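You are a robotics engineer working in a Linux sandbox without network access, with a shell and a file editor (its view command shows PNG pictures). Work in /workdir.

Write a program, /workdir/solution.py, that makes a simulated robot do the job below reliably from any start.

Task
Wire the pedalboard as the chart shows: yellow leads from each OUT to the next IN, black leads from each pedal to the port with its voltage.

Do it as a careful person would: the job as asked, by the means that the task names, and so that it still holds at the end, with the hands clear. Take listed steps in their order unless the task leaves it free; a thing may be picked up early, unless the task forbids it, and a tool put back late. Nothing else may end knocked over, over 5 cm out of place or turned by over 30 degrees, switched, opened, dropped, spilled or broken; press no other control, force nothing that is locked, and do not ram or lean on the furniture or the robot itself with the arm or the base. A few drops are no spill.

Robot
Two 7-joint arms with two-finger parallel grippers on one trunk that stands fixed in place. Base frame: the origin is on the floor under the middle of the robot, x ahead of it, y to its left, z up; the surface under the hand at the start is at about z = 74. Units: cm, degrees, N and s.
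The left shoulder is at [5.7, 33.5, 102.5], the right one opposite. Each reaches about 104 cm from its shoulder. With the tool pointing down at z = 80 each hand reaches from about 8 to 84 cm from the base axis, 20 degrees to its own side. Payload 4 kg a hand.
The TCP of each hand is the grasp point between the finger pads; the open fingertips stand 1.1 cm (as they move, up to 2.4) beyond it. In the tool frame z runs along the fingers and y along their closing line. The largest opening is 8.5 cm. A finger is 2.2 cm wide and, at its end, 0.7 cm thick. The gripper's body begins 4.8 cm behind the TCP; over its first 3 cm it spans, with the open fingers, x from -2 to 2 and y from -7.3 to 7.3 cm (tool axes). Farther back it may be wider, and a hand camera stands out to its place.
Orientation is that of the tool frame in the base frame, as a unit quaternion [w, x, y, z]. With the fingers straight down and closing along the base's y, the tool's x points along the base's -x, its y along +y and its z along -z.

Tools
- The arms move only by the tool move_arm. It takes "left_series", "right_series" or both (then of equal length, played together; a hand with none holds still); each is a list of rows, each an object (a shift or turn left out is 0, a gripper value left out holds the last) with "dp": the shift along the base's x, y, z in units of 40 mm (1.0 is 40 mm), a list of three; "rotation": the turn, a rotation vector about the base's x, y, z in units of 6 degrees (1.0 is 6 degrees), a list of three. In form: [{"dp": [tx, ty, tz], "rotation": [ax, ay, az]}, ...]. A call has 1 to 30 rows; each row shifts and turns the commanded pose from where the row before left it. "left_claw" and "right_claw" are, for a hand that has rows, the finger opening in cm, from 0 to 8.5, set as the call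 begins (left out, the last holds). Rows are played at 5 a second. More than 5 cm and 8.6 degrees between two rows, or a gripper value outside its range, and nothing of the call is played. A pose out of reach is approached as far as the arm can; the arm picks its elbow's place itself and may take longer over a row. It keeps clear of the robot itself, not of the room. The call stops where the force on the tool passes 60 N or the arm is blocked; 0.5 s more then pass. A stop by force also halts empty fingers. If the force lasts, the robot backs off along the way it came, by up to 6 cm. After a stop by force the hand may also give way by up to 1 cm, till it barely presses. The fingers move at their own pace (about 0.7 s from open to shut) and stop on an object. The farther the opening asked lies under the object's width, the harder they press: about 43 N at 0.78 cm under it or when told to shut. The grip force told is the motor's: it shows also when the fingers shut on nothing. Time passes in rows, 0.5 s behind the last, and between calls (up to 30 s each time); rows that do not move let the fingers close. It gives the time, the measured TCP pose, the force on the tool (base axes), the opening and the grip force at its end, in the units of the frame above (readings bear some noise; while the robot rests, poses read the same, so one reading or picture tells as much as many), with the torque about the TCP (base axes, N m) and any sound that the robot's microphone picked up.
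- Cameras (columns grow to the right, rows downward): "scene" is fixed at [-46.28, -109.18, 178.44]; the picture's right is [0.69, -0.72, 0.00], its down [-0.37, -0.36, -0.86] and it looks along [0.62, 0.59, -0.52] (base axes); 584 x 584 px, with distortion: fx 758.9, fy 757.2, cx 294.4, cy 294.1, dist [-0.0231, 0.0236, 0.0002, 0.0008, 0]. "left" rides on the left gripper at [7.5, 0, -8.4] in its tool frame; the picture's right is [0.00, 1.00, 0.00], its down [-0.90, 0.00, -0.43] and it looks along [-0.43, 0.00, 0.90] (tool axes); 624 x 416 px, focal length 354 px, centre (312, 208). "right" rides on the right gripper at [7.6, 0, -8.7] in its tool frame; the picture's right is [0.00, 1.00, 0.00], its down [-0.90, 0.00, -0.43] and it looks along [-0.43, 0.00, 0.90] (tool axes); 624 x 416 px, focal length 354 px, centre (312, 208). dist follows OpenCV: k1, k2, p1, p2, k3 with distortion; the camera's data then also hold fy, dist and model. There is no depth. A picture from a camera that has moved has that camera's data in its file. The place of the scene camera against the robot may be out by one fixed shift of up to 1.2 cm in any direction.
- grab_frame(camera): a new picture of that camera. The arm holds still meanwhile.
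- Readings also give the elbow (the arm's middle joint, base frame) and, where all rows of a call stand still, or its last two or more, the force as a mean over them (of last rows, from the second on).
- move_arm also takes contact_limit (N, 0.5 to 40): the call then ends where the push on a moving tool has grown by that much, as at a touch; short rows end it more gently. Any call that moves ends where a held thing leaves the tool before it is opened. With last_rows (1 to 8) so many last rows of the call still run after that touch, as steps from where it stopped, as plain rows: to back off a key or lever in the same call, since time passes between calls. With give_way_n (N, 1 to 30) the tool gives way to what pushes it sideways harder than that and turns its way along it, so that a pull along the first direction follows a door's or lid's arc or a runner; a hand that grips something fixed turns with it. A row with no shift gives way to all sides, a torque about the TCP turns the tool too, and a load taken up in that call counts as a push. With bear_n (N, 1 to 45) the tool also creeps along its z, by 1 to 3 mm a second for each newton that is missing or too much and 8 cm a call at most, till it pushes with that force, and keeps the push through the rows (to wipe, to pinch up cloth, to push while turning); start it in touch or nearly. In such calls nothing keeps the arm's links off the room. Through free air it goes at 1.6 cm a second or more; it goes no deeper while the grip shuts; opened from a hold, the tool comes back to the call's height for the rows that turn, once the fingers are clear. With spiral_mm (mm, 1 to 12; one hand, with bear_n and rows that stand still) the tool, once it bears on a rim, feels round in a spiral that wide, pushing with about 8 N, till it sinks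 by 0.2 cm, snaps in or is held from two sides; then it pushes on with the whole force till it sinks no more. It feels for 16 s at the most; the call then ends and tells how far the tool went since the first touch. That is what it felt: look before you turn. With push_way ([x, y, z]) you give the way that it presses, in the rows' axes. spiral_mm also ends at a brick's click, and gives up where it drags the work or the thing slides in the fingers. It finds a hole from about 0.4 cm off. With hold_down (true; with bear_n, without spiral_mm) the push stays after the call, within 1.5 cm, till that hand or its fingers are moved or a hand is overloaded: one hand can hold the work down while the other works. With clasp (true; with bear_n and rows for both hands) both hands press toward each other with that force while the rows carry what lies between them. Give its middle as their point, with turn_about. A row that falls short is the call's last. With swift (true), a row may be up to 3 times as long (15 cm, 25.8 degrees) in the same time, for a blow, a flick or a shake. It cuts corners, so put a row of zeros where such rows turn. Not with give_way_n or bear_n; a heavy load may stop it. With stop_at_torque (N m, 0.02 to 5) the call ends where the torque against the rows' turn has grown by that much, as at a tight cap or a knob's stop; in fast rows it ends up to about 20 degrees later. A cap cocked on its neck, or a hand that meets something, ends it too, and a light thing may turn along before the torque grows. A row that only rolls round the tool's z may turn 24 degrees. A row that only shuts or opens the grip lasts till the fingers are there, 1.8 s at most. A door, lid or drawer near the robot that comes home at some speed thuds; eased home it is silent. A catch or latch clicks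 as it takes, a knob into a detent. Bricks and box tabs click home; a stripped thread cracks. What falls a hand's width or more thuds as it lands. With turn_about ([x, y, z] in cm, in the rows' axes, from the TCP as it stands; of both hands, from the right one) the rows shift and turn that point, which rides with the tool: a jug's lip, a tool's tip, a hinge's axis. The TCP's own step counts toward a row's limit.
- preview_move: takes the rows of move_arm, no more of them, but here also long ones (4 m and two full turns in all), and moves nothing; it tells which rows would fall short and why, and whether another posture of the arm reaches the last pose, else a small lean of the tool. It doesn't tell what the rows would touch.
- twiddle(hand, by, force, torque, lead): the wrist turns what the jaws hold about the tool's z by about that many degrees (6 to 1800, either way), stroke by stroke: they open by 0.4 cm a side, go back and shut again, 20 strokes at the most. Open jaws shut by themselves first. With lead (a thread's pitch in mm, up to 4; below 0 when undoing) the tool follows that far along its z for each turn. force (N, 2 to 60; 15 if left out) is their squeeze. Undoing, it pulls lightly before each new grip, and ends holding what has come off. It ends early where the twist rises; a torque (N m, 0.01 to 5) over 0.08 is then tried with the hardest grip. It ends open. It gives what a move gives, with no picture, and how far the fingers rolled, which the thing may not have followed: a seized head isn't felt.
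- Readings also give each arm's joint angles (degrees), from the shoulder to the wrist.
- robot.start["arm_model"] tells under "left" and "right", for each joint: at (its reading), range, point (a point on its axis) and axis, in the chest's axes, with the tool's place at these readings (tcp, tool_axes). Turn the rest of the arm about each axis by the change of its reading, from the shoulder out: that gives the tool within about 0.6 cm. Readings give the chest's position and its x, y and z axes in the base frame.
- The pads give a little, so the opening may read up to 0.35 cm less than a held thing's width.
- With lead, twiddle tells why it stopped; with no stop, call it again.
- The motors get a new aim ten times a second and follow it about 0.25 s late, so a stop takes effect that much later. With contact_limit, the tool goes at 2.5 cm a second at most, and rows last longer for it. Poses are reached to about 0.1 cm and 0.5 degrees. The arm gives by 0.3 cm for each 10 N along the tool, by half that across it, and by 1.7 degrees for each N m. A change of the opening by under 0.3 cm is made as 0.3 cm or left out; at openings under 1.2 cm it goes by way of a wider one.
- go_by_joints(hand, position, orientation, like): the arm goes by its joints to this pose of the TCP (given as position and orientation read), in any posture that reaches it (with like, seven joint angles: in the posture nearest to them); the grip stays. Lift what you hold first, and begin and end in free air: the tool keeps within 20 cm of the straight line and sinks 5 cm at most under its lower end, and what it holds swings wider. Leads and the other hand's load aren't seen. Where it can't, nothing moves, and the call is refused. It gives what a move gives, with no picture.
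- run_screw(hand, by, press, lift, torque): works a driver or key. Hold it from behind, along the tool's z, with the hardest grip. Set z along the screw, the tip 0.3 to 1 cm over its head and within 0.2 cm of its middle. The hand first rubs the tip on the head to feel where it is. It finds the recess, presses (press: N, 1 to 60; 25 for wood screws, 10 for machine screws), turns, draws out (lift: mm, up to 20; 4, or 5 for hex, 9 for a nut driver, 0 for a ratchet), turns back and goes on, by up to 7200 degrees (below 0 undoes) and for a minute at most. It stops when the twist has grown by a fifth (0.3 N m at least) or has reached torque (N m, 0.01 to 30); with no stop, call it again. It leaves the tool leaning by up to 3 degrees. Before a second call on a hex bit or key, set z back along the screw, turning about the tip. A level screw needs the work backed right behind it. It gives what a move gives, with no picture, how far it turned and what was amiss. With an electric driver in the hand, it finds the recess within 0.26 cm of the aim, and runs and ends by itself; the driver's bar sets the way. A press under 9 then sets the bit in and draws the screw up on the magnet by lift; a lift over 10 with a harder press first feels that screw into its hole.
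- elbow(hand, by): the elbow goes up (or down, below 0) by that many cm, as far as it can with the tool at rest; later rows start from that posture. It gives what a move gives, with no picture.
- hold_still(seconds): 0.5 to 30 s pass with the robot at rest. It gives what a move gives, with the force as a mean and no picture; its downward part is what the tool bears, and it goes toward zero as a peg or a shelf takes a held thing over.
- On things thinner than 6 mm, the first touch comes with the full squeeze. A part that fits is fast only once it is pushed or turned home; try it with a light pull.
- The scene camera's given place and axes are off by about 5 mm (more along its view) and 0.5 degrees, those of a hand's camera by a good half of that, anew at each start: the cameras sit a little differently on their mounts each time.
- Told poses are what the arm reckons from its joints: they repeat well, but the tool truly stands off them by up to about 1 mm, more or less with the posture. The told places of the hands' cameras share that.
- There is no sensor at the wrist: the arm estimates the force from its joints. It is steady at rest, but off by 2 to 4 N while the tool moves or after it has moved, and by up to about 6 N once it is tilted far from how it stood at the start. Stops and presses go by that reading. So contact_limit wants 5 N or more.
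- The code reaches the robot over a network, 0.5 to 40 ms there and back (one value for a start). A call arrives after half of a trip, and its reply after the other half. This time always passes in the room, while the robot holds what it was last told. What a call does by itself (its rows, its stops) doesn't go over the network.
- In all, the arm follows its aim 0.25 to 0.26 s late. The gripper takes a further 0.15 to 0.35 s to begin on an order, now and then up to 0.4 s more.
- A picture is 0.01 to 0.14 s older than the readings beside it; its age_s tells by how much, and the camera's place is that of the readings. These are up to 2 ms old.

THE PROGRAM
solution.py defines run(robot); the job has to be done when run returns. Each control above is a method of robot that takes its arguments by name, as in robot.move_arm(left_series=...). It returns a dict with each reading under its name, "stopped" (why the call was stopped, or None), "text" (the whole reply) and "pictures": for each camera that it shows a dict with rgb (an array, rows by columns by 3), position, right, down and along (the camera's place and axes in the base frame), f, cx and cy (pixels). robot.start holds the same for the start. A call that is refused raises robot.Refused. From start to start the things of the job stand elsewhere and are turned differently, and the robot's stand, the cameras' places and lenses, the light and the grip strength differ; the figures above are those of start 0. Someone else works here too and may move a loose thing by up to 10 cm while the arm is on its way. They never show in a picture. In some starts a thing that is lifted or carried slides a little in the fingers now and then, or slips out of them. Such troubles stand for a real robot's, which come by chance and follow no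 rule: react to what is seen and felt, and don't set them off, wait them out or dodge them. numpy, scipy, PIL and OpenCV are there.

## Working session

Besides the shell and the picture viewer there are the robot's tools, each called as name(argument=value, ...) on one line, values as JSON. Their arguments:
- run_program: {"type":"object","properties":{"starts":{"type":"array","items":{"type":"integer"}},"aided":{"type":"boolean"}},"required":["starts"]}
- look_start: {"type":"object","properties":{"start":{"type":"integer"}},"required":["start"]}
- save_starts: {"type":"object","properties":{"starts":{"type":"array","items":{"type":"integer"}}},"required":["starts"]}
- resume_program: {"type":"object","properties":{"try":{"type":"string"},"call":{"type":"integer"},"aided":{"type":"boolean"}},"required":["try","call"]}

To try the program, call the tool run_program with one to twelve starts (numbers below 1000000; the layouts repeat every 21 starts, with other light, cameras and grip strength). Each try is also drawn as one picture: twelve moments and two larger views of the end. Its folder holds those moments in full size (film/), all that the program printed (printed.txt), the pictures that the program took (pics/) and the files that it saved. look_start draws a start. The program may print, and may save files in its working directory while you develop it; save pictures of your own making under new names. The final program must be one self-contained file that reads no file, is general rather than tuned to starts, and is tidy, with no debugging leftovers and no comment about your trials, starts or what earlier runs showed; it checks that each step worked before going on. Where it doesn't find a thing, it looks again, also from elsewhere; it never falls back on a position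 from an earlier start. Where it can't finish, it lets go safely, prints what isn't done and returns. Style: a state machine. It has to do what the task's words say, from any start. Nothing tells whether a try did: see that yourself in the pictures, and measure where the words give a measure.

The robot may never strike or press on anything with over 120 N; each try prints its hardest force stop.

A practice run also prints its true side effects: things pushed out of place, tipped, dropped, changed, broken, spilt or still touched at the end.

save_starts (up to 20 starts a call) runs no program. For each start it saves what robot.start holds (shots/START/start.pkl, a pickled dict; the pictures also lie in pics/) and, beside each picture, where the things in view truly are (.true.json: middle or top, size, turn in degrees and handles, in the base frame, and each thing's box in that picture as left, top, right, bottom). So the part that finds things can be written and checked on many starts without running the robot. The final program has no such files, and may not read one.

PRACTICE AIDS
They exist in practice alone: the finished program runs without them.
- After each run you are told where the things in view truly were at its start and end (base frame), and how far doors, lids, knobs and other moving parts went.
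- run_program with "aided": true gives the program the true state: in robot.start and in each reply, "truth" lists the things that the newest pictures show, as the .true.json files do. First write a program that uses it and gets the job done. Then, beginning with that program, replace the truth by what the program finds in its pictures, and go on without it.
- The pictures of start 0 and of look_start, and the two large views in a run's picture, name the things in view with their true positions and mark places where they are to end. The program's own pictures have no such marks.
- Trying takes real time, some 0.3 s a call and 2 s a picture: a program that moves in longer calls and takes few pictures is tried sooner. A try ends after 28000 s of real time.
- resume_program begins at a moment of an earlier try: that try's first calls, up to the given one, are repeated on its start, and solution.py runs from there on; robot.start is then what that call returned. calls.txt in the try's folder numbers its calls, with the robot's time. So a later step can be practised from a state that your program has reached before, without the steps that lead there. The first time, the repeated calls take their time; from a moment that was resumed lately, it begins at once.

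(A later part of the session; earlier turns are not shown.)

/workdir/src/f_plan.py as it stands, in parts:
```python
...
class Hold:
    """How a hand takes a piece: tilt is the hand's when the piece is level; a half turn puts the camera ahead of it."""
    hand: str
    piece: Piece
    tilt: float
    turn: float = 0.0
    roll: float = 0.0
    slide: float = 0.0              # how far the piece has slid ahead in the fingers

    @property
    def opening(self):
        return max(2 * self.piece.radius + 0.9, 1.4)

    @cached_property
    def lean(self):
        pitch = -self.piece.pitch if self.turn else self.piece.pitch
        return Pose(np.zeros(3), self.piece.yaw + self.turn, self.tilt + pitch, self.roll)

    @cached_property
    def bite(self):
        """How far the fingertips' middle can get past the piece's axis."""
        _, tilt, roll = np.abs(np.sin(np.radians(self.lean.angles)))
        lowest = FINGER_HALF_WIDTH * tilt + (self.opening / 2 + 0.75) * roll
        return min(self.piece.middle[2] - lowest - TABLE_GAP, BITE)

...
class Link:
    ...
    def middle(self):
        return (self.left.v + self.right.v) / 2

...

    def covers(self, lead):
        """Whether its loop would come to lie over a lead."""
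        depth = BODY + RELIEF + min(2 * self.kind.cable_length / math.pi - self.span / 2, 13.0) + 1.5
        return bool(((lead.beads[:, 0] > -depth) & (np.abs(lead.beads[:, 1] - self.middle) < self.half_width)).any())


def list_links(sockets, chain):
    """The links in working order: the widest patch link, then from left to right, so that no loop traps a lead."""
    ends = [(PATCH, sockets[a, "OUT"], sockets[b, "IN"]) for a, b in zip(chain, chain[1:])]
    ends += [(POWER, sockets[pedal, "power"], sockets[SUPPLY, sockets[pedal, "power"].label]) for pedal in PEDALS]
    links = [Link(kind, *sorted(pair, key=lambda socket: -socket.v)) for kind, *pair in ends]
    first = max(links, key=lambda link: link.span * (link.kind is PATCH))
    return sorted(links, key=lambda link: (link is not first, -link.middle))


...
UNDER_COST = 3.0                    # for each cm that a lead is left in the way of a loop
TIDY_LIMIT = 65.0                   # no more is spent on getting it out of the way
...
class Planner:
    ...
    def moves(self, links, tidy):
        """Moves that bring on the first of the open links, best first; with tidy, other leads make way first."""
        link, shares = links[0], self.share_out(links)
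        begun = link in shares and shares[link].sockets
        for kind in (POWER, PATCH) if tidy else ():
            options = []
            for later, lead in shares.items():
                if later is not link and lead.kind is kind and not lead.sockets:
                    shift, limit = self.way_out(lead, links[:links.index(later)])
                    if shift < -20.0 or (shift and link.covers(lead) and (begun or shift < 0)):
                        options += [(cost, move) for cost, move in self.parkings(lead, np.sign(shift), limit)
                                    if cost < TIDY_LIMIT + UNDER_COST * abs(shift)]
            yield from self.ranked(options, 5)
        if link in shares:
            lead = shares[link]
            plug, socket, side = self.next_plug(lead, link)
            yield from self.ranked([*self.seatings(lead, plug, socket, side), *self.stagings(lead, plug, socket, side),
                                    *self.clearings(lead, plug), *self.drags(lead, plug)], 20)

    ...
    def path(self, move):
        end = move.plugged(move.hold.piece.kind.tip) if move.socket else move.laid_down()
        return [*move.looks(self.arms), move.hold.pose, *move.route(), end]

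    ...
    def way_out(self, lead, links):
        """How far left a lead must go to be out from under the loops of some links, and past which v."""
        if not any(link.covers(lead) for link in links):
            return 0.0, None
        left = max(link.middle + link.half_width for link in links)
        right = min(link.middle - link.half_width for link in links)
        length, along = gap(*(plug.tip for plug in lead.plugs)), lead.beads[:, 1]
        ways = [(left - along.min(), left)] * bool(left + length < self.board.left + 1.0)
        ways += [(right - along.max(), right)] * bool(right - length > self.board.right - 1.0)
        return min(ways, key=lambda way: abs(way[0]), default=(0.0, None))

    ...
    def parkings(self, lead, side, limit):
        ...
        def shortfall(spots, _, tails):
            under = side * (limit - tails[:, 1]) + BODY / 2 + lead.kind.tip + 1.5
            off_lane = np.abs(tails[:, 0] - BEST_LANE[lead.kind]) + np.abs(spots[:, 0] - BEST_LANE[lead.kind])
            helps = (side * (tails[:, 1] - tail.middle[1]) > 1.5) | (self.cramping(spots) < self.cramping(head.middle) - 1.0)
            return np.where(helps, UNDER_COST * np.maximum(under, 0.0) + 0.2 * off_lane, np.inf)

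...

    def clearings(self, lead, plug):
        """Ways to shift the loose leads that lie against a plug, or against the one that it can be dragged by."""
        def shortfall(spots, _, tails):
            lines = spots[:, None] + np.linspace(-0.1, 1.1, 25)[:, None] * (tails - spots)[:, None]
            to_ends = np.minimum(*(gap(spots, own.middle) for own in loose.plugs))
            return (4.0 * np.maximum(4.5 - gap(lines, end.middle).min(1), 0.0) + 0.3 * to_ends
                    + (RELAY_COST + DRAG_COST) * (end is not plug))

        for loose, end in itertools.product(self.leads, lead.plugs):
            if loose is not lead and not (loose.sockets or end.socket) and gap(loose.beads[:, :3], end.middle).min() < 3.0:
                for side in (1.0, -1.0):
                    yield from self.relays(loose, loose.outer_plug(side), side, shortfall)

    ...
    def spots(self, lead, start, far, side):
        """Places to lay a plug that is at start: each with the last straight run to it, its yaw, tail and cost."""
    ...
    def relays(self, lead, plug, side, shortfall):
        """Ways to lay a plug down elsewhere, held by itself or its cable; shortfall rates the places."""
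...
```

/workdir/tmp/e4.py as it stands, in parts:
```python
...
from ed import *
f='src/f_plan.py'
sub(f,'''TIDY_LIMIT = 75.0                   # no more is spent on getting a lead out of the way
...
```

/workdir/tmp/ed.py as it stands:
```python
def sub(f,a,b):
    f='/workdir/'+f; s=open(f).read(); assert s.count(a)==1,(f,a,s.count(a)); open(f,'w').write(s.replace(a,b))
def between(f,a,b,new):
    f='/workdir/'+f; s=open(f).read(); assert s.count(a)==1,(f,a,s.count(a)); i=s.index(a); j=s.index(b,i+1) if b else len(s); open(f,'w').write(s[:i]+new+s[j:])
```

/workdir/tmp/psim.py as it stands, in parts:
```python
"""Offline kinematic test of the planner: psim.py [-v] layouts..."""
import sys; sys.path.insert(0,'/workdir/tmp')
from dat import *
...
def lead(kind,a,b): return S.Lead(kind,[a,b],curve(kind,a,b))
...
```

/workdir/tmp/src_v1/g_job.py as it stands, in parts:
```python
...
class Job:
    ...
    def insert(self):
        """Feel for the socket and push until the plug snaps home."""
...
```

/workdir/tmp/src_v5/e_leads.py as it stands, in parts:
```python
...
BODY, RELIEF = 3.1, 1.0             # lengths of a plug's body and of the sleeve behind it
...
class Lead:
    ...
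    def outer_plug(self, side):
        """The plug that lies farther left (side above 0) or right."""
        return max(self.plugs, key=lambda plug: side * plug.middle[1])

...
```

```bash
cd /workdir; cat > tmp/e5.py <<'EOF'
import sys; sys.path.insert(0,'/workdir/tmp')
from ed import *
f='src/f_plan.py'
between(f,'''    def covers(self, lead):''','''

def list_links''','''    @property
    def depth(self):
        return BODY + RELIEF + min(2 * self.kind.cable_length / math.pi - self.span / 2, 13.0) + 1.5

    def covers(self, points):
        """Whether its loop would come to lie over any of some points."""
        return bool(((points[..., 0] > -self.depth) & (np.abs(points[..., 1] - self.middle) < self.half_width)).any())
''')
sub(f,'''(shift and link.covers(lead) and (begun or shift < 0)):''','''(shift and link.covers(lead.beads) and (begun or shift < 0)):''')
sub(f,'''if not any(link.covers(lead) for link in links):''','''if not any(link.covers(lead.beads) for link in links):''')
sub(f,'''                                    if cost < TIDY_LIMIT + UNDER_COST * abs(shift)]
''','''                                    if cost < TIDY_LIMIT + UNDER_COST * abs(shift)]
                        options += [(cost, move) for cost, move in self.uncoverings(lead, link) if cost < TIDY_LIMIT]
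''')
sub(f,'''tail.middle[1]) > 1.5)''','''tail.middle[1]) > 3.0)''')
sub(f,'''    def clearings(self''','''    def uncoverings(self, lead, link):
        """Ways to lay a plug that a link's loop would hide in front of that loop; parking its lead is better."""
        for side in (1.0, -1.0):
            if link.covers(lead.outer_plug(side).middle):
                yield from self.relays(lead, lead.outer_plug(side), side,
                                       lambda spots, *_: np.where(spots[:, 0] < -link.depth - 1.5, 35.0, np.inf))

    def clearings(self''')
EOF
python3 tmp/e5.py; grep -n "covers" tmp/*.py src/*.py | grep -v "^tmp/e[0-9]"; python3 dev/build.py dev/spy.py;  (python3 tmp/psim.py -v 0 1 2 3 4 5 6 7 8 9 > tmp/ps_a.txt 2>&1 &); python3 tmp/psim.py -v 10 11 12 13 14 15 16 17 18 19 20 > tmp/ps_b.txt 2>&1; sleep 10; cat tmp/ps_a.txt tmp/ps_b.txt
```

```text
src/e_leads.py:59:        """How much of each ray from an eye it covers."""
src/f_plan.py:156:    def covers(self, points):
src/f_plan.py:206:                    if shift < -20.0 or (shift and link.covers(lead.beads) and (begun or shift < 0)):
src/f_plan.py:252:        if not any(link.covers(lead.beads) for link in links):
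src/f_plan.py:430:            if link.covers(lead.outer_plug(side).middle):
0 21 open 0 cable 2 r B(-7,-40)t-34>(-14,-55) | r B(-5,-36)t-24>(-9,-53) | r B(-3,-51)>(-8,-58) | r Y(-4,12)R>(-16,-55) | l Y(-8,9)t28>greIN | l Y(-11,14)t12>bluOUT | l Y(-18,7)t12>bluIN | l Y(-16,42)t12>redOUT | r B(-10,-17)>(-12,13) | l B(-12,13)t12>red9V | l B(-13,-4)t12>gre9V | r B(-5,-16)R>(-15,-1) | l B(-15,-1)t12>blu12V | l B(-13,-15)t20>gre12V | r B(-8,-58)>(-14,-59) | r Bc(-5,-31)t-34T>(-10,-29) | r B(-9,-20)t12>gre18V | r Yc(-15,-34)>(-8,-39) | r B(-13,-29)t12>gre18V | r Y(-8,-26)t20>greOUT | r Y(-13,-42)t20>broIN
1 18 open 0 cable 0 r B(-16,-49)>(-16,-52) | r B(-16,-41)>(-14,-56) | r Y(-4,-3)R>(-8,-58) | r Y(-9,6)t12>greIN | l Y(-4,40)>(-9,52) | l Y(-13,14)t12>bluOUT | l Y(-6,18)t12>bluIN | l Y(-12,42)t12>redOUT | l B(-14,-3)>(-16,26) | l B(-16,26)t12>red9V | r B(-14,-4)t12>gre9V | r B(-6,-15)t20>blu12V | r B(-15,-16)t12>gre12V | r B(-11,-19)t12>gre18V | r B(-14,-29)t12>gre18V | r Y(-6,-24)R>(-9,-23) | r Y(-9,-23)t20>greOUT | r Y(-11,-42)t20>broIN
2 17 open 0 cable 0 r B(-13,-49)>(-16,-58) | r B(-2,-42)T>(-8,-55) | r Y(-3,-2)R>(-12,-55) | l Y(-6,9)>(-10,1) | r Y(-10,1)t12>greIN | l Y(-11,14)t12>bluOUT | l Y(-15,6)t12>bluIN | l Y(-17,42)t12>redOUT | l B(-16,-6)t6>red9V | l B(-14,-4)t12>gre9V | r Y(-12,-55)>(-12,-59) | r B(-7,-17)t20>blu12V | r B(-13,-16)t12>gre12V | r B(-7,-21)t6>gre18V | r B(-15,-29)t12>gre18V | r Y(-10,-26)t20>greOUT | r Y(-13,-42)t20>broIN
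3 14 open 0 cable 0 r B(-5,-46)>(-10,-55) | r Y(-4,-4)R>(-8,-58) | r Y(-12,3)t12>greIN | l Y(-13,14)t12>bluOUT | l Y(-17,9)t12>bluIN | l Y(-16,42)t12>redOUT | l B(-18,-5)t6>red9V | r B(-14,-4)t12>gre9V | r B(-14,-8)t20>blu12V | r B(-14,-16)t12>gre12V | r B(-9,-17)t12>gre18V | r B(-13,-29)t12>gre18V | r Y(-7,-24)t20>greOUT | r Y(-11,-42)t20>broIN
4 18 open 0 cable 0 r B(-5,-45)>(-8,-55) | r B(-12,-49)>(-14,-53) | r Y(-11,7)>(-10,-58) | l Y(-7,8)>(-10,5) | r Y(-10,5)t12>greIN | l Y(-10,14)t12>bluOUT | l Y(-17,6)t12>bluIN | l Y(-17,42)t12>redOUT | l B(-16,-4)>(-16,2) | l B(-16,2)t12>red9V | r B(-14,-4)t12>gre9V | r B(-9,-17)t20>blu12V | r B(-12,-15)t12>gre12V | r B(-4,-17)R>(-8,-16) | r B(-8,-16)t12>gre18V | r B(-14,-29)t12>gre18V | r Y(-11,-24)t20>greOUT | r Y(-13,-42)t20>broIN
5 18 open 0 cable 0 r B(-12,-44)>(-14,-56) | r B(-7,-48)>(-9,-55) | r Y(-6,7)>(-10,-58) | r Y(-11,12)t6>greIN | r Y(-10,14)t12>bluOUT | l Y(-17,36)t12>redOUT | l Y(-16,-2)t12>bluIN | r B(-19,-10)t28>red9V | r B(-14,-4)t12>gre9V | l B(-11,-19)t-44>(-14,-16) | r B(-14,-16)t12>blu12V | r B(-15,-16)t12>gre12V | r B(-5,-17)R>(-9,-14) | r B(-9,-14)t12>gre18V | r Y(-10,-24)R>(-16,-26) | r B(-12,-29)t12>gre18V | r Y(-16,-26)t20>greOUT | r Y(-12,-42)t20>broIN
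6 18 open 0 cable 3 l B(-7,-50)t-44T>(-14,-53) | l Yc(-3,33)>(-8,28) | l Yc(-5,14)t12>(-11,8) | l Yc(-9,1)t24>(-9,-46) | l Y(-11,3)t12>greIN | l Y(-13,14)t12>bluOUT | l Y(-16,9)t12>bluIN | l Y(-15,42)t12>redOUT | l B(-15,-2)t12>red9V | l B(-14,-4)t12>gre9V | l B(-18,-5)t12>blu12V | l B(-15,-16)t12>gre12V | l Y(-9,-50)t-44T>(-9,-55) | l B(-6,-16)t12>gre18V | l B(-14,-29)t12>gre18V | l Y(-10,-21)>(-12,-19) | l Y(-12,-19)t20>greOUT | l Y(-12,-42)t20>broIN
7 16 open 0 cable 1 r B(-15,-46)>(-14,-53) | r B(-9,-45)>(-10,-58) | r Y(-12,3)>(-16,-58) | r Y(-7,4)t6>greIN | l Yc(-10,9)>(-14,11) | l Y(-15,16)t12>bluOUT | l Y(-9,17)t12>bluIN | l Y(-8,41)t12>redOUT | l B(-18,1)t12>red9V | r B(-15,-4)t12>gre9V | r B(-11,-16)t20>blu12V | r B(-14,-16)t12>gre12V | r B(-9,-20)t12>gre18V | r B(-13,-29)t12>gre18V | r Y(-16,-24)t20>greOUT | r Y(-15,-42)t20>broIN
8 16 open 0 cable 0 r B(-8,-42)>(-14,-58) | r B(-3,-49)>(-8,-53) | r B(-3,-40)t12T>(-16,-52) | r Y(-3,12)R>(-10,-58) | r Y(-7,4)t12>greIN | l Y(-11,14)t12>bluOUT | l Y(-15,5)t12>bluIN | l Y(-15,42)t12>redOUT | r B(-10,-16)t28>red9V | r B(-13,-4)t12>gre9V | r B(-6,-15)t12>blu12V | r B(-15,-16)t12>gre12V | r B(-12,-20)t12>gre18V | r B(-14,-29)t12>gre18V | r Y(-8,-24)t20>greOUT | r Y(-13,-42)t20>broIN
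9 18 open 0 cable 2 r B(-6,-45)>(-8,-53) | r Y(-8,4)t-12>(-16,-58) | r Y(-12,4)t6>greIN | l Y(-13,14)t12>bluOUT | l Y(-15,9)t12>bluIN | l Y(-16,42)t12>redOUT | l B(-17,0)t12>red9V | l B(-14,-4)t12>gre9V | r B(-7,-16)>(-15,5) | l B(-15,5)t12>blu12V | l B(-12,-15)t12>gre12V | r B(-11,-52)>(-14,-58) | r Bc(-6,-29)t24>(-9,-26) | r B(-8,-17)t12>gre18V | r Yc(-15,-35)>(-8,-37) | r B(-13,-29)t12>gre18V | r Y(-8,-26)t20>greOUT | r Y(-13,-42)t20>broIN
10 18 open 0 cable 0 r B(-20,-44)>(-16,-56) | r B(-6,-49)>(-9,-55) | r Y(-13,3)>(-8,-58) | r Y(-9,5)t6>greIN | l Y(-3,37)>(-14,53) | l Y(-11,14)t12>bluOUT | l Y(-6,20)t12>bluIN | l Y(-14,42)t12>redOUT | r B(-9,-15)>(-12,11) | l B(-12,11)t12>red9V | l B(-13,-4)t12>gre9V | r B(-12,-19)t28>blu12V | r B(-14,-16)t12>gre12V | r B(-4,-17)R>(-16,-4) | r B(-16,-4)t12>gre18V | r B(-12,-29)t12>gre18V | r Y(-8,-24)t20>greOUT | r Y(-11,-42)t20>broIN
11 20 open 0 cable 1 r B(-5,-32)R>(-14,-56) | r B(0,-47)>(-9,-55) | r Y(-4,1)R>(-16,-55) | l Y(-13,8)t20>greIN | l Y(-6,43)>(-9,53) | l Y(-13,14)t12>bluOUT | l Y(-6,20)t12>bluIN | l Y(-12,42)t12>redOUT | l B(-18,-7)t12>red9V | l B(-14,-4)t12>gre9V | r Yc(-14,-26)>(-15,-22) | r B(-11,-19)>(-14,-5) | l B(-14,-5)t12>blu12V | r Y(-16,-51)>(-16,-56) | l B(-13,-16)t12>gre12V | r B(-6,-17)>(-9,-14) | r B(-9,-14)t12>gre18V | r B(-12,-29)t12>gre18V | r Y(-15,-23)t20>greOUT | r Y(-15,-42)t20>broIN
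12 18 open 0 cable 0 r B(-11,-45)>(-14,-53) | r B(-6,-43)>(-8,-53) | r Y(-3,11)R>(-10,-55) | r Y(-9,3)t12>greIN | l Y(-10,14)t12>bluOUT | l Y(-18,6)t12>bluIN | l Y(-18,42)t12>redOUT | l B(-16,-6)>(-16,1) | l B(-16,1)t12>red9V | r B(-15,-4)t12>gre9V | r Y(-10,-55)t-12>(-10,-59) | r B(-9,-16)t20>blu12V | r B(-13,-16)t12>gre12V | r B(-5,-16)R>(-12,-14) | r B(-12,-14)t12>gre18V | r B(-14,-29)t12>gre18V | r Y(-9,-26)t20>greOUT | r Y(-12,-42)t20>broIN
13 17 open 0 cable 3 r B(-9,-37)R>(-10,-55) | l Yc(-2,34)>(-7,30) | l Yc(-5,20)>(-11,14) | r Y(-5,-2)t24>(-14,-58) | r Y(-9,7)t12>greIN | l Y(-12,14)t12>bluOUT | l Y(-16,6)t12>bluIN | l Y(-16,42)t12>redOUT | l B(-16,-4)t6>red9V | r B(-16,-4)t12>gre9V | r B(-13,-14)t20>blu12V | r B(-12,-15)t12>gre12V | r B(-7,-17)t12>gre18V | r Yc(-13,-35)>(-8,-38) | r B(-12,-29)t12>gre18V | r Y(-8,-28)t20>greOUT | r Y(-12,-42)t20>broIN
14 19 open 0 cable 1 r B(-10,-43)R>(-15,-53) | r B(-9,-50)>(-10,-53) | r Y(-13,3)>(-14,-58) | l Y(-7,5)t28>greIN | l Y(-15,46)>(-9,53) | l Y(-10,14)t12>bluOUT | l Y(-5,20)t12>bluIN | l Y(-12,42)t12>redOUT | l B(-16,-1)t12>red9V | l B(-14,-4)t12>gre9V | r B(-7,-16)t28>blu12V | r B(-13,-16)t12>gre12V | r B(-10,-53)>(-16,-58) | r Bc(-7,-28)>(-9,-25) | r B(-8,-19)t12>gre18V | r Y(-13,-24)R>(-9,-23) | r B(-15,-29)t12>gre18V | r Y(-9,-23)t20>greOUT | r Y(-14,-42)t20>broIN
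15 18 open 0 cable 1 r B(-7,-35)t-12>(-15,-53) | r B(-11,-41)R>(-9,-56) | r Y(-6,3)>(-12,-58) | r Y(-11,7)t12>greIN | l Y(-4,46)>(-9,52) | r Y(-14,14)t12>bluOUT | l Yc(-5,33)>(-11,32) | l Y(-7,17)t12>bluIN | l Y(-14,42)t12>redOUT | r B(-14,-14)t20>red9V | r B(-14,-4)t12>gre9V | r B(-7,-16)t12>blu12V | r B(-15,-16)t12>gre12V | r B(-12,-19)t12>gre18V | r Y(-10,-24)R>(-16,-25) | r B(-12,-29)t12>gre18V | r Y(-16,-25)t20>greOUT | r Y(-13,-42)t20>broIN
16 21 open 0 cable 1 r B(-10,-42)>(-14,-53) | r B(-4,-46)t-12>(-10,-58) | r Y(-4,0)R>(-16,-55) | r Y(-13,3)t12>greIN | l Y(-3,48)>(-9,52) | l Y(-13,14)t12>bluOUT | l Yc(-5,33)>(-11,32) | l Y(-7,17)t12>bluIN | l Y(-14,42)t12>redOUT | r Y(-14,-21)R>(-16,-19) | r B(-12,-16)>(-14,8) | l B(-14,8)t12>red9V | r B(-14,-4)t12>gre9V | r B(-8,-20)t20>blu12V | r B(-13,-16)t12>gre12V | r Y(-16,-52)>(-10,-56) | r B(-5,-17)R>(-9,-16) | r B(-9,-16)t12>gre18V | r B(-11,-29)t12>gre18V | r Y(-16,-23)t20>greOUT | r Y(-13,-42)t20>broIN
17 17 open 0 cable 0 r B(-11,-46)>(-14,-53) | r B(-3,-41)T>(-9,-55) | r Y(-3,7)R>(-12,-58) | r Y(-10,4)t12>greIN | l Y(-11,14)t12>bluOUT | l Y(-18,4)t12>bluIN | l Y(-16,42)t12>redOUT | l B(-13,1)t6>red9V | r B(-15,-4)t12>gre9V | r B(-12,-16)t20>blu12V | r B(-15,-16)t12>gre12V | r B(-5,-17)R>(-8,-16) | r B(-8,-16)t12>gre18V | r Y(-10,-24)R>(-16,-25) | r B(-11,-29)t12>gre18V | r Y(-16,-25)t20>greOUT | r Y(-13,-42)t20>broIN
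18 20 open 0 cable 3 r B(-11,-40)>(-12,-53) | r B(-7,-50)>(-8,-55) | l Yc(-6,37)>(-13,32) | l Yc(-4,16)t-44T>(-9,-22) | r Y(-9,-31)>(-9,-58) | r Y(-6,8)t6>greIN | l Yc(-14,6)>(-8,7) | l Y(-8,15)t12>bluOUT | l Y(-13,13)t12>bluIN | l Y(-7,41)t12>redOUT | l B(-17,1)t12>red9V | r B(-15,-4)t12>gre9V | r B(-12,-16)t20>blu12V | r B(-14,-16)t12>gre12V | r B(-5,-17)R>(-9,-14) | r B(-9,-14)t12>gre18V | r Y(-10,-24)R>(-16,-25) | r B(-11,-29)t12>gre18V | r Y(-16,-25)t20>greOUT | r Y(-12,-42)t20>broIN
19 17 open 0 cable 0 r B(-11,-47)>(-14,-55) | r B(-3,-45)T>(-9,-53) | r Y(-15,3)t12>(-8,-58) | r Y(-10,5)t12>greIN | l Y(-12,46)>(-9,53) | r Y(-11,14)t12>bluOUT | l Y(-6,20)t12>bluIN | l Y(-12,42)t12>redOUT | r B(-16,-10)t20>red9V | r B(-14,-4)t12>gre9V | r B(-10,-17)t12>blu12V | r B(-14,-16)t12>gre12V | r B(-4,-16)R>(-16,-2) | r B(-16,-2)t12>gre18V | r B(-12,-29)t12>gre18V | r Y(-9,-24)t20>greOUT | r Y(-11,-42)t20>broIN
20 21 open 0 cable 2 r B(-10,-44)>(-14,-55) | r B(-0,-49)>(-9,-53) | r Y(-5,4)R>(-8,-58) | r Y(-13,7)t12>greIN | l Y(-13,14)t12>bluOUT | l Y(-17,8)t12>bluIN | l Y(-17,42)t12>redOUT | l B(-15,-5)>(-15,2) | l B(-15,2)t12>red9V | r B(-14,-4)t12>gre9V | r B(-9,-17)t20>blu12V | r B(-14,-16)t12>gre12V | r Y(-7,-24)>(-16,-10) | r Y(-10,-43)t24>(-12,-58) | r B(-9,-53)>(-16,-58) | r Bc(-7,-30)>(-9,-27) | r B(-8,-19)t12>gre18V | r Yc(-14,-35)>(-8,-35) | r B(-14,-29)t12>gre18V | r Y(-9,-25)t20>greOUT | r Y(-12,-42)t20>broIN
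```

```bash
cd /workdir; cat tmp/t_ins.py | head -50; python3 tmp/t_ins.py black 020_ | cut -c1-200 | tail -90
```

```text
import sys,re,glob
kind=sys.argv[1]; runs=sorted(sum([glob.glob('/workdir/runs/'+a+'*') for a in sys.argv[2:]],[]))
for run in runs:
    T=open(run+'/log.txt').read().split('MOVE ')[1:]
    for t in T:
        h=t.split('\n')[0]
        if kind not in h or '-> lay' in h or 'CARRY -> AIM' not in t: continue
        body=t[t.index('CARRY -> AIM'):]; body=re.split(r'-> (LET_GO|WITHDRAW)',body)[0]
        P=re.findall(r'#\d+ t=\S+ move [lr]\[(\S+) +(\S+) +(\S+) ?\] \[ ?(\S+) (\S+) (\S+)\] op\S+ F\[(\S+) (\S+) (\S+)\](.*)',body)
        if not P: continue
        u0,v0,h0=map(float,P[0][:3]); s=''
        for p in P[1:7]:
            tag='S' if "'bear_n': 9" in p[9] else 'R' if 'bear_n' in p[9] else 'p' if 'contact' in p[9] else None
            if tag: s+=' %s%.2f'%(tag,float(p[0])-u0-0.6)+('(%.2f,%.2f)'%(float(p[1])-v0,float(p[2])-h0) if tag=='S' else '')+('|' if 'STOP' in p[9] else '[%s]'%p[6])+('SNAP' if 'snap' in p[9] else '')
        ok='snap' in body
        print(run[-2:],h.split()[0],h.split()[1][0],re.search(r'tilt(\S+)',h)[1],h.split('-> ')[1].split(' (')[0].replace(' ',''),'p'+re.search(r'seen.* p(\S+)',t)[1],'sl'+re.search(r'slide (\S+)',t)[1],s,'' if ok else 'FAIL')
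43 10 l 12 red9V p0 sl0.28  p0.62| FAIL
43 11 l 20 red9V p0 sl0.16  p0.75| FAIL
43 12 l 6 red9V p-15 sl0.20  p1.08|SNAP 
43 13 r 12 grey9V p0 sl0.32  p1.04|SNAP 
43 14 r 20 blue12V p0 sl0.08  p1.10|SNAP 
43 20 r 12 grey12V p0 sl0.12  p1.05|SNAP 
43 22 r 12 grey18V p0 sl0.04  p0.95|SNAP 
43 23 r 12 green18V p0 sl0.16  p1.05|SNAP 
45 8 l 6 red9V p0 sl-0.04  p1.03|SNAP 
45 9 r 12 grey9V p0 sl0.08  p0.90|SNAP 
45 10 r 20 blue12V p0 sl0.20  p0.90[-21]SNAP 
45 11 r 12 grey12V p0 sl0.28  p1.05[-22]SNAP 
45 12 r 12 grey18V p0 sl0.24  p0.94|SNAP 
45 13 r 12 green18V p0 sl0.16  p0.98|SNAP 
46 10 l 12 red9V p0 sl0.04  p1.22[-21]SNAP 
46 11 r 12 grey9V p0 sl0.12  p0.93|SNAP 
46 12 r 20 blue12V p0 sl0.12  p1.20|SNAP 
46 15 r 12 grey12V p0 sl0.04  p0.90|SNAP 
46 16 r 12 grey18V p0 sl0.12  p0.92|SNAP 
46 18 r 12 green18V p0 sl0.00  p0.87|SNAP 
53 22 l 12 red9V p0 sl0.04  p0.98[-20]SNAP 
53 25 l 12 grey9V p0 sl0.24  p0.21| FAIL
53 26 l 20 grey9V p0 sl0.20  p0.89|SNAP 
53 27 l 12 red9V p0 sl-0.04  p1.02|SNAP 
53 28 l 12 blue12V p0 sl0.08  p0.53| FAIL
53 29 l 12 grey12V p0 sl0.24  p0.93|SNAP 
53 31 l 20 blue12V p0 sl0.08  p0.84|SNAP 
53 32 r 20 grey18V p0 sl0.24  p1.11|SNAP 
53 34 r 12 green18V p0 sl-0.04  p0.92[-22]SNAP 
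55 7 l 6 red9V p0 sl0.00  p1.00[-21]SNAP 
55 8 r 12 grey9V p0 sl-0.04  p0.87|SNAP 
55 9 r 20 blue12V p0 sl0.08  p0.99[-21]SNAP 
55 19 r 12 grey12V p0 sl0.20  p0.99|SNAP 
55 20 r 12 grey18V p0 sl0.24  p1.14|SNAP 
55 21 r 12 green18V p0 sl0.20  p1.06|SNAP 
56 9 l 12 red9V p0 sl0.08  p1.02[-19]SNAP 
56 10 l 12 grey9V p0 sl0.28  p1.11[-18]SNAP 
56 11 r 28 blue12V p0 sl1.28  p1.50[-10] FAIL
56 12 l 12 blue12V p0 sl0.00  p1.08[-18]SNAP 
56 13 r 12 grey12V p0 sl0.08  p1.12[-20]SNAP 
56 15 r 12 grey18V p0 sl0.64  p1.45[-12]SNAP 
56 17 r 12 green18V p0 sl0.08  p1.12|SNAP 
57 11 r 20 red9V p0 sl0.12  p1.02[-20]SNAP 
57 12 r 12 grey9V p0 sl0.16  p1.01|SNAP 
57 13 r 12 blue12V p0 sl0.04  p0.84|SNAP 
57 14 r 12 grey12V p0 sl0.20  p1.04|SNAP 
57 15 r 12 grey18V p0 sl0.20  p1.16[-19]SNAP 
57 16 r 12 green18V p0 sl0.04  p0.99|SNAP 
58 12 l 12 red9V p0 sl0.36  p0.54| FAIL
58 30 l 6 red9V p0 sl0.40  p0.95[-21]SNAP 
58 33 l 20 grey9V p0 sl0.12  p0.86|SNAP 
58 34 r 20 blue12V p0 sl0.24  p1.04|SNAP 
58 35 r 12 grey12V p0 sl0.32  p1.16|SNAP 
58 36 r 12 grey18V p0 sl0.16  p1.17[-19]SNAP 
58 37 r 12 green18V p0 sl0.16  p1.03|SNAP 
60 11 l 12 red9V p0 sl-0.04  p1.02|SNAP 
60 12 r 12 grey9V p0 sl0.24  p1.00|SNAP 
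60 13 r 20 blue12V p0 sl0.12  p1.00[-19]SNAP 
60 15 r 12 grey12V p0 sl0.04  p0.99|SNAP 
60 17 r 12 grey18V p0 sl0.20  p1.05|SNAP 
60 18 r 12 green18V p0 sl0.20  p0.92|SNAP 
62 10 l 12 red9V p0 sl0.00  p1.09[-17]SNAP 
62 11 r 12 grey9V p0 sl0.00  p0.94|SNAP 
62 12 r 20 blue12V p0 sl0.20  p1.06[-18]SNAP 
62 13 r 12 grey12V p0 sl-0.04  p0.92|SNAP 
62 34 r 12 grey18V p0 sl0.28  p1.14[-21]SNAP 
62 36 r 12 green18V p0 sl0.12  p1.04[-21]SNAP 
63 10 l 12 red9V p0 sl0.12  p1.21[-22]SNAP 
63 11 l 12 grey9V p0 sl0.32  p0.86|SNAP 
63 14 l 12 blue12V p0 sl0.20  p1.07[-21]SNAP 
63 21 r 12 grey12V p0 sl-0.04  p0.93|SNAP 
63 22 r 12 grey18V p0 sl0.24  p1.01|SNAP 
63 24 r 12 green18V p0 sl0.16  p1.03|SNAP 
69 7 l 12 red9V p0 sl0.04  p1.21[-17]SNAP 
69 11 l 12 grey9V p0 sl0.00  p1.14[-16]SNAP 
69 12 l 12 blue12V p0 sl0.16  p1.16[-13]SNAP 
69 18 l 12 grey12V p0 sl0.08  p1.13[-15]SNAP 
69 19 l 12 grey18V p0 sl0.08  p1.15[-12]SNAP 
69 20 l 12 green18V p0 sl0.04  p1.13[-14]SNAP 
```

```bash
cd /workdir; ls; wc -l src/*; ls runs | tail -15
```

```text
__pycache__
dev
pics
runs
shots
solution.py
src
start0
tmp
    25 src/a_head.py
   169 src/b_geom.py
   234 src/c_arms.py
   264 src/d_board.py
   387 src/e_leads.py
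   509 src/f_plan.py
   436 src/g_job.py
  2024 total
019_start42
019_start48
019_start51
020_start43
020_start45
020_start46
020_start53
020_start55
020_start56
020_start57
020_start58
020_start60
020_start62
020_start63
020_start69
```

```bash
cd /workdir; cat src/a_head.py src/b_geom.py src/c_arms.py
```

```text
"""Wire a pedalboard: patch leads along the chart's signal chain, power leads to the matching ports.

The program is a state machine (see Job). It finds the board, calibrates the hand cameras on its
sockets and reads their labels and the chart. Then it surveys the leads and moves one plug at a time,
checking each step, until every link is made. Lengths are in cm, angles in degrees, forces in N.
Places are given in the board's frame: u into the sockets, v to the left along them, h over the table.
"""
import itertools
import math
from dataclasses import dataclass, replace
from enum import Enum, auto
from functools import cached_property

import cv2
import numpy as np
from scipy.ndimage import median_filter
from scipy.optimize import least_squares
from scipy.spatial import cKDTree
from scipy.spatial.transform import Rotation

HANDS = ("left", "right")
SIDE = {"left": 1.0, "right": -1.0}
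INWARD, LEFTWARD, UP = np.eye(3)
ROUGH_TABLE_Z = 74.0


# ---------------------------------------------------------------- geometry

def heading(yaw, pitch=0.0):
    """Unit vector(s) that point along yaw and rise by pitch."""
    yaw, pitch = np.broadcast_arrays(np.radians(yaw), np.radians(pitch))
    return np.stack([np.cos(yaw) * np.cos(pitch), np.sin(yaw) * np.cos(pitch), np.sin(pitch)], -1)


def bearing(vector):
    return np.degrees(np.arctan2(vector[..., 1], vector[..., 0]))


def wrap(angle, around=0.0):
    return around + (angle - around + 180.0) % 360.0 - 180.0


def unit(vector):
    return vector / np.maximum(np.linalg.norm(vector, axis=-1, keepdims=True), 1e-9)


def gap(a, b):
    """Level distance between points."""
    return np.linalg.norm((np.asarray(a) - np.asarray(b))[..., :2], axis=-1)


def lifted(points, height):
    """The points at another height."""
    return points + (height - points[..., 2:]) * UP


def grid(corner, down, across, rows, columns):
    """Points in rows and columns on a plane."""
    return corner + np.arange(rows)[:, None, None] * down + np.arange(columns)[None, :, None] * across


def peak_offset(before, peak, after):
    """Where a parabola through three samples peaks, from the middle one."""
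    return 0.5 * (before - after) / min(before - 2 * peak + after, -1e-9)


FINGERS_DOWN = np.diag([-1.0, 1.0, -1.0])


@dataclass(frozen=True)
class Pose:
    """A TCP pose: fingers down and leaning toward yaw by tilt, camera behind; roll leans the wrist right."""
    place: np.ndarray
    yaw: float = 0.0
    tilt: float = 0.0
    roll: float = 0.0

    @classmethod
    def of(cls, place, axes):
        yaw, roll, pitch = Rotation.from_matrix(axes @ FINGERS_DOWN).as_euler("ZXY", degrees=True)
        return cls(np.array(place, float), yaw, -pitch, roll)

    @cached_property
    def axes(self):
        return Rotation.from_euler("ZXY", [self.yaw, self.roll, -self.tilt], degrees=True).as_matrix() @ FINGERS_DOWN

    @property
    def angles(self):
        return np.array([self.yaw, self.tilt, self.roll])

    def shifted(self, by):
        return replace(self, place=self.place + by)

    def at_height(self, height):
        return replace(self, place=lifted(self.place, height))

    def toward(self, other, share):
        return Pose(self.place + share * (other.place - self.place),
                    *(self.angles + share * (other.angles - self.angles)))


@dataclass
class Frame:
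    """Where the board's frame stands in the base frame, as one arm reckons it."""
    origin: np.ndarray
    yaw: float

    @property
    def axes(self):
        return np.array([heading(self.yaw), heading(self.yaw + 90.0), UP])

    def base(self, points):
        return self.origin + np.asarray(points, float) @ self.axes

    def local(self, points):
        return (np.asarray(points, float) - self.origin) @ self.axes.T


# ---------------------------------------------------------------- pictures

OPEN_FINGERTIPS = np.array([[0.81, -4.26, 1.26], [0.81, 4.26, 1.26]])     # their inner corners, in the tool frame


class Picture:
    """A picture of a hand camera, with the camera's place in the board's frame."""

    def __init__(self, hand, data, opening, tool, frame, mount):
        self.hand, self.opening, self.tool = hand, opening, tool
        self.rgb = np.asarray(data["rgb"], np.float32)
        self.told_eye = np.array(data["position"], float)
        self.told_axes = np.array([data["right"], data["down"], data["along"]], float)
        self.focal = float(data["f"])
        self.centre = np.array([data["cx"], data["cy"]]) - 0.5
        self.locate(frame, mount)

    def locate(self, frame, mount):
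        """Place the camera; mount is its correction (shift, turn) in its own axes."""
        self.eye = frame.local(self.told_eye + mount[:3] @ self.told_axes)
        self.axes = Rotation.from_rotvec(mount[3:], degrees=True).as_matrix() @ self.told_axes @ frame.axes.T
        self.fingertips = frame.local(self.tool[0] + OPEN_FINGERTIPS @ self.tool[1].T)

    def project(self, points):
        seen = (points - self.eye) @ self.axes.T
        return seen[..., :2] / np.maximum(seen[..., 2:], 1e-3) * self.focal + self.centre

    def ground(self, pixels, height):
        """Where the rays of pixels reach a height."""
        rays = (pixels - self.centre) / self.focal @ self.axes[:2] + self.axes[2]
        return self.eye + rays * (height - self.eye[2]) / np.minimum(rays[..., 2:], -1e-3)

    def sample(self, image, points):
        """The image's values at a grid (rows by columns) of points."""
        pixels = np.clip(self.project(points), -9, 9999).astype(np.float32)
        return cv2.remap(image, pixels, None, cv2.INTER_LINEAR, borderMode=cv2.BORDER_REPLICATE)

    def shows(self, points):
        """Whether points lie inside the picture and clear of the hand's own fingers."""
        pixels = self.project(points)
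        column, row = pixels[..., 0], pixels[..., 1]
        inside = (column > 2) & (row > 2) & (column < self.rgb.shape[1] - 3) & (row < self.rgb.shape[0] - 3)
        aside = np.abs(column - self.centre[0])
        fingertip = 14.5 * self.opening
        return inside & ((row < 238 + 0.35 * np.maximum(aside - fingertip - 60, 0)) | (aside < 0.8 * fingertip - 8))


def sight_fingertips(pictures):
    """The pixels of the open fingertips' inner corners, which stay dark in all of a hand's pictures; or None."""
    def dark_length(strip):
        strip = strip.mean(1)
        return ((strip[-2:].mean() - strip) / (strip[-2:].mean() - strip[:2].mean())).sum() - 0.5

    brightest, corner, pixels = np.max([picture.rgb.max(-1) for picture in pictures], axis=0), np.ones((24, 24), np.float32), []
    corner[8:, :16] = 0.0
    for columns in (np.arange(140, 250), np.arange(483, 373, -1)):
        part = np.minimum(brightest[220:320, columns], np.median(brightest[220:320, columns]))
        _, match, _, (left, top) = cv2.minMaxLoc(cv2.matchTemplate(part, corner, cv2.TM_CCOEFF_NORMED))
        if match < 0.75:
            return None
        part = part[top:top + 24, left:left + 24]
        pixels.append([np.interp(left + 11 + dark_length(part[13:24, 11:23].T), range(len(columns)), columns),
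                       220 + top + 12 - dark_length(part[12:2:-1, 3:11])])
    return np.array(pixels)


def colour_masks(rgb):
    """Where a picture has the colour of each box on the board."""
    total = rgb.sum(-1) + 1.0
    red, green, blue = np.moveaxis(rgb, -1, 0) / total
    lit = total > 90
    return {"red": lit & (red > 0.57) & (green < 0.25),
            "blue": lit & (blue > 0.42) & (red < 0.23),
            "green": lit & (green > 0.44) & (red < 0.33),
            "brown": lit & (red > 0.46) & (green > 0.25) & (green < 0.34) & (total < 380)}



# ---------------------------------------------------------------- the arms

FAST, TURN_PACE = 4.5, 7.5          # cm and degrees for one row
ARM_GIVE = 0.055                    # cm for each N of push
WRIST_BACK = 30.95                  # from the TCP to the wrist's centre
WRIST_REACH = (25.5, 71.5)          # from the shoulder
CAMERA_PLACE, CAMERA_PITCH = np.array([7.5, 0.0, -8.4]), 25.5
SWING_H = 36.0                      # an arm changes its posture with the TCP this high
WORK_POSTURE = [-56, 39, -92, 91, -140, -94, -36]       # elbow out, wrist free to turn both ways


def other(hand):
    return HANDS[hand == "left"]


def in_steps(path, pace, turn_pace):
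    """Poses in even steps through those of a path."""
    poses = path[:1]
    for now, goal in zip(path, path[1:]):
        count = math.ceil(max(np.linalg.norm(goal.place - now.place) / pace,
                              np.linalg.norm(goal.angles - now.angles) / turn_pace, 1e-3))
        poses += [now.toward(goal, (step + 1) / count) for step in range(count)]
    return poses


class Snagged(Exception):
    """A hand was stopped by a force that nothing it did should cause."""

    def __init__(self, hand):
        self.hand = hand


class Chain:
    """A model of one arm's joints; like the robot, it follows a path with the least joint motion."""

    def __init__(self, model, chest):
        self.zero, self.limits = np.array(model["at"]), np.array(model["range"])
        self.points, self.axes = np.array(model["point"]) + chest, unit(np.array(model["axis"]))
        self.tcp, self.tool_axes = np.array(model["tcp"]) + chest, np.array(model["tool_axes"]).T

    def tool(self, joints):
        """The TCP's place and axes in the base frame, and how each joint shifts and turns it."""
        turn, shift, points, axes = np.eye(3), np.zeros(3), [], []
        bends = Rotation.from_rotvec(self.axes * (joints - self.zero)[:, None], degrees=True).as_matrix()
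        for point, axis, bend in zip(self.points, self.axes, bends):
            points.append(turn @ point + shift)
            axes.append(turn @ axis)
            shift, turn = shift + turn @ (point - bend @ point), turn @ bend
        place = turn @ self.tcp + shift
        return place, turn @ self.tool_axes, np.hstack([np.cross(axes, place - points), WRIST_BACK * np.array(axes)]).T

    def solve(self, joints, place, axes):
        """The posture nearest to the given one that has the tool at a pose close by."""
        for _ in range(3):
            now, now_axes, effect = self.tool(joints)
            error = np.append(place - now, WRIST_BACK * Rotation.from_matrix(axes @ now_axes.T).as_rotvec())
            joints = joints + np.degrees(effect.T @ np.linalg.solve(effect @ effect.T + 4 * np.eye(6), error))
        return joints

    def swings(self, joints):
        """The posture, and others with the elbow swung either way while the tool stays."""
        place, axes, _ = self.tool(joints)
        yield joints
        for sign in (1.0, -1.0):
            swung, way = joints, sign * np.linalg.svd(self.tool(joints)[2])[2][-1]
            for _ in range(6):
                free = np.linalg.svd(self.tool(swung)[2])[2][-1]
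                way = free * np.sign(free @ way)
                swung = self.solve(swung + 22.0 * way, place, axes)
                yield swung

    def follow(self, joints, poses):
        """The postures along poses."""
        return np.array([joints := self.solve(joints, place, axes) for place, axes in poses])

    def leeway(self, joints, poses):
        """How many degrees the arm keeps from its limits, its dead points and a low elbow along poses."""
        postures = self.follow(joints, poses)
        to_limits = np.delete(np.minimum(postures - self.limits[:, 0], self.limits[:, 1] - postures), 3, axis=1)
        shoulder, wrist = np.abs(postures[:, [1, 5]].T)
        return min(to_limits.min(), shoulder.min(), wrist.min() + 4.0, 112.0 - shoulder.max())


class Arms:
    """The robot's controls, in the board's frame."""

    def __init__(self, robot):
        self.robot = robot
        self.reading = dict(robot.start)
        self.frames = {hand: Frame(ROUGH_TABLE_Z * UP, 0.0) for hand in HANDS}
        self.mounts = {hand: np.zeros(6) for hand in HANDS}
        self.chains = {hand: Chain(robot.start["arm_model"][hand], robot.start["chest position"]) for hand in HANDS}
        self.sounds, self.stop = [], ""

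    def call(self, control, **arguments):
        """Use one of the robot's controls and keep its readings; False if it was refused or stopped."""
        try:
            reply = getattr(self.robot, control)(**arguments)
        except self.robot.Refused:
            return False
        self.reading.update(reply)
        self.sounds += [line for line in reply["text"].splitlines() if line.startswith("heard")]
        self.stop = reply.get("stopped") or ""
        if "passed its limit" in self.stop:
            raise Snagged("left" if "left hand" in self.stop else "right")
        return not self.stop

    def heard(self, sound):
        """Whether that sound came since it was last asked for."""
        before = len(self.sounds)
        self.sounds = [line for line in self.sounds if sound not in line]
        return len(self.sounds) < before

    def tool(self, hand):
        """The TCP's place and axes in the base frame."""
        w, x, y, z = self.reading[hand + "_orientation"]
        return np.array(self.reading[hand + "_position"]), Rotation.from_quat([x, y, z, w]).as_matrix()

    def pose(self, hand):
        return self.local(hand, *self.tool(hand))

    def local(self, hand, place, axes):
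        """The pose for a place and axes in the base frame."""
        return Pose.of(self.frames[hand].local(place), self.frames[hand].axes @ axes)

    def based(self, hand, *path):
        """Places and axes in the base frame, in coarse steps along a path."""
        frame = self.frames[hand]
        return [(frame.base(pose.place), frame.axes.T @ pose.axes) for pose in in_steps(list(path), 7.0, 20.0)]

    def opening(self, hand):
        return self.reading[hand + "_opening"]

    def shoulder(self, hand):
        return self.frames[hand].local(self.chains[hand].points[1])

    def rest(self, hand):
        """A pose out of the other arm's way."""
        frame = self.frames[hand]
        return Pose(frame.local([42.0, SIDE[hand] * 44.0, 110.0]), -frame.yaw, 5.0)

    def picture(self, hand):
        self.call("grab_frame", camera=hand)
        return Picture(hand, self.reading["pictures"][hand], self.opening(hand), self.tool(hand),
                       self.frames[hand], self.mounts[hand])

    def slack(self, hand, places, ways):
        """How far the wrist stays inside its reach with the TCP at places and the fingers along ways."""
        distance = np.linalg.norm(places - WRIST_BACK * ways - self.shoulder(hand), axis=-1)
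        return np.minimum(distance - WRIST_REACH[0], WRIST_REACH[1] - distance)

    def within_reach(self, hand, pose):
        return self.slack(hand, pose.place, pose.axes[:, 2]) > 1.0 and abs(pose.yaw) < 170.0

    def rows(self, hand, path, pace, turn_pace=TURN_PACE):
        """Rows that take the hand from where it is along a path."""
        axes, poses = self.frames[hand].axes, in_steps([self.pose(hand), *path], pace, turn_pace)
        return [{"dp": ((b.place - a.place) @ axes / 4).tolist(),
                 "rotation": (Rotation.from_matrix(b.axes @ a.axes.T).as_rotvec(degrees=True) @ axes / 6).tolist()}
                for a, b in zip(poses, poses[1:])]

    @staticmethod
    def series(rows):
        """Each hand's rows as the arguments of as many calls as they need."""
        count = max(map(len, rows.values()))
        return [{hand + "_series": (own + [{}] * count)[first:min(first + 30, count)] for hand, own in rows.items()}
                for first in range(0, count, 30)]

    def play(self, rows, **options):
        """Play each hand's rows together; False if a call was stopped."""
        return all(self.call("move_arm", **series, **options) for series in self.series(rows))

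    def move(self, paths, pace=FAST, **options):
        """Move the hands along their paths; True if each got to its end."""
        return (self.play({hand: self.rows(hand, path, pace) for hand, path in paths.items()}, **options)
                and all(np.linalg.norm(self.pose(hand).place - path[-1].place) < 1.0 for hand, path in paths.items()))

    def nudge(self, hand, shift, steps=1, **options):
        """Shift the hand's aim, whatever holds the hand off it."""
        return self.play({hand: [{"dp": (shift @ self.frames[hand].axes / 4 / steps).tolist()}] * steps}, **options)

    def press(self, hand, force, path=(), **options):
        """Push toward the sockets with a force, while the hand goes slowly along a path."""
        return self.play({hand: self.rows(hand, path, 1.0, 2.6) or [{}] * 3},
                         bear_n=force, push_way=self.frames[hand].axes[0].tolist(), **options)

    def ease_off(self, hand):
        """Take most of a push toward the sockets off the hand."""
        load = -self.frames[hand].axes[0] @ self.reading[hand + "_force"]
        if load > 6.0:
            self.nudge(hand, (3.0 - load) * ARM_GIVE * INWARD)

    def grip(self, hand, opening):
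        self.play({hand: [{}]}, **{hand + "_claw": float(opening)})

    def take_work_posture(self, hand):
        """Go by the joints to a high pose from which the wrist can turn both ways."""
        return any(self.call("go_by_joints", hand=hand, position=[x, SIDE[hand] * y, z], orientation=[0, 0, 1, 0],
                             like=WORK_POSTURE) for x, y, z in ((44.0, 36.0, 106.0), (42.0, 30.0, 110.0), (38.0, 42.0, 112.0)))

    def take_posture_for(self, hand, path):
        """Change a raised arm's posture, if need be, where it is or over a path's start; False if none follows the path."""
        chain, here, joints = self.chains[hand], self.pose(hand), np.array(self.reading[hand + "_joint angles"])
        present = chain.leeway(joints, self.based(hand, here, *path))
        if present > 12.0:
            return True
        above, work = path[0].at_height(SWING_H), np.array(WORK_POSTURE, float)
        there = chain.follow(work, self.based(hand, self.local(hand, *chain.tool(work)[:2]), above))[-1]
        for start, posture in ((here, joints), (above, there)):
            poses = self.based(hand, start, *path)
            leeway, best = max(((chain.leeway(swung, poses), swung) for swung in chain.swings(posture)), key=lambda pair: pair[0])
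            x, y, z, w = Rotation.from_matrix(poses[0][1]).as_quat().tolist()
            if leeway > max(present + 4.0, 3.0) and self.call("go_by_joints", hand=hand, position=poses[0][0].tolist(),
                                                              orientation=[w, x, y, z], like=best.tolist()):
                return True
            if present > 3.0:
                return True
        return False

    def prepare(self, paths):
        """Get the raised arms ready for their paths; False if they can't follow them."""
        if not all(self.take_posture_for(hand, path) for hand, path in paths.items()):
            return False
        rows = {hand: self.rows(hand, path, pace=40.0, turn_pace=45.0) for hand, path in paths.items()}
        return self.call("preview_move", **self.series(rows)[0]) and "fall short" not in self.reading["text"]


def viewpoint(target, yaw, tilt, distance, below=0.0):
    """The pose that has a target at a distance from the camera, so many degrees nearer than the picture's middle."""
    pose = Pose(np.zeros(3), yaw, tilt)
    ray = heading(yaw, tilt + CAMERA_PITCH - below - 90.0)
    return pose.shifted(target - distance * ray - pose.axes @ CAMERA_PLACE)
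```

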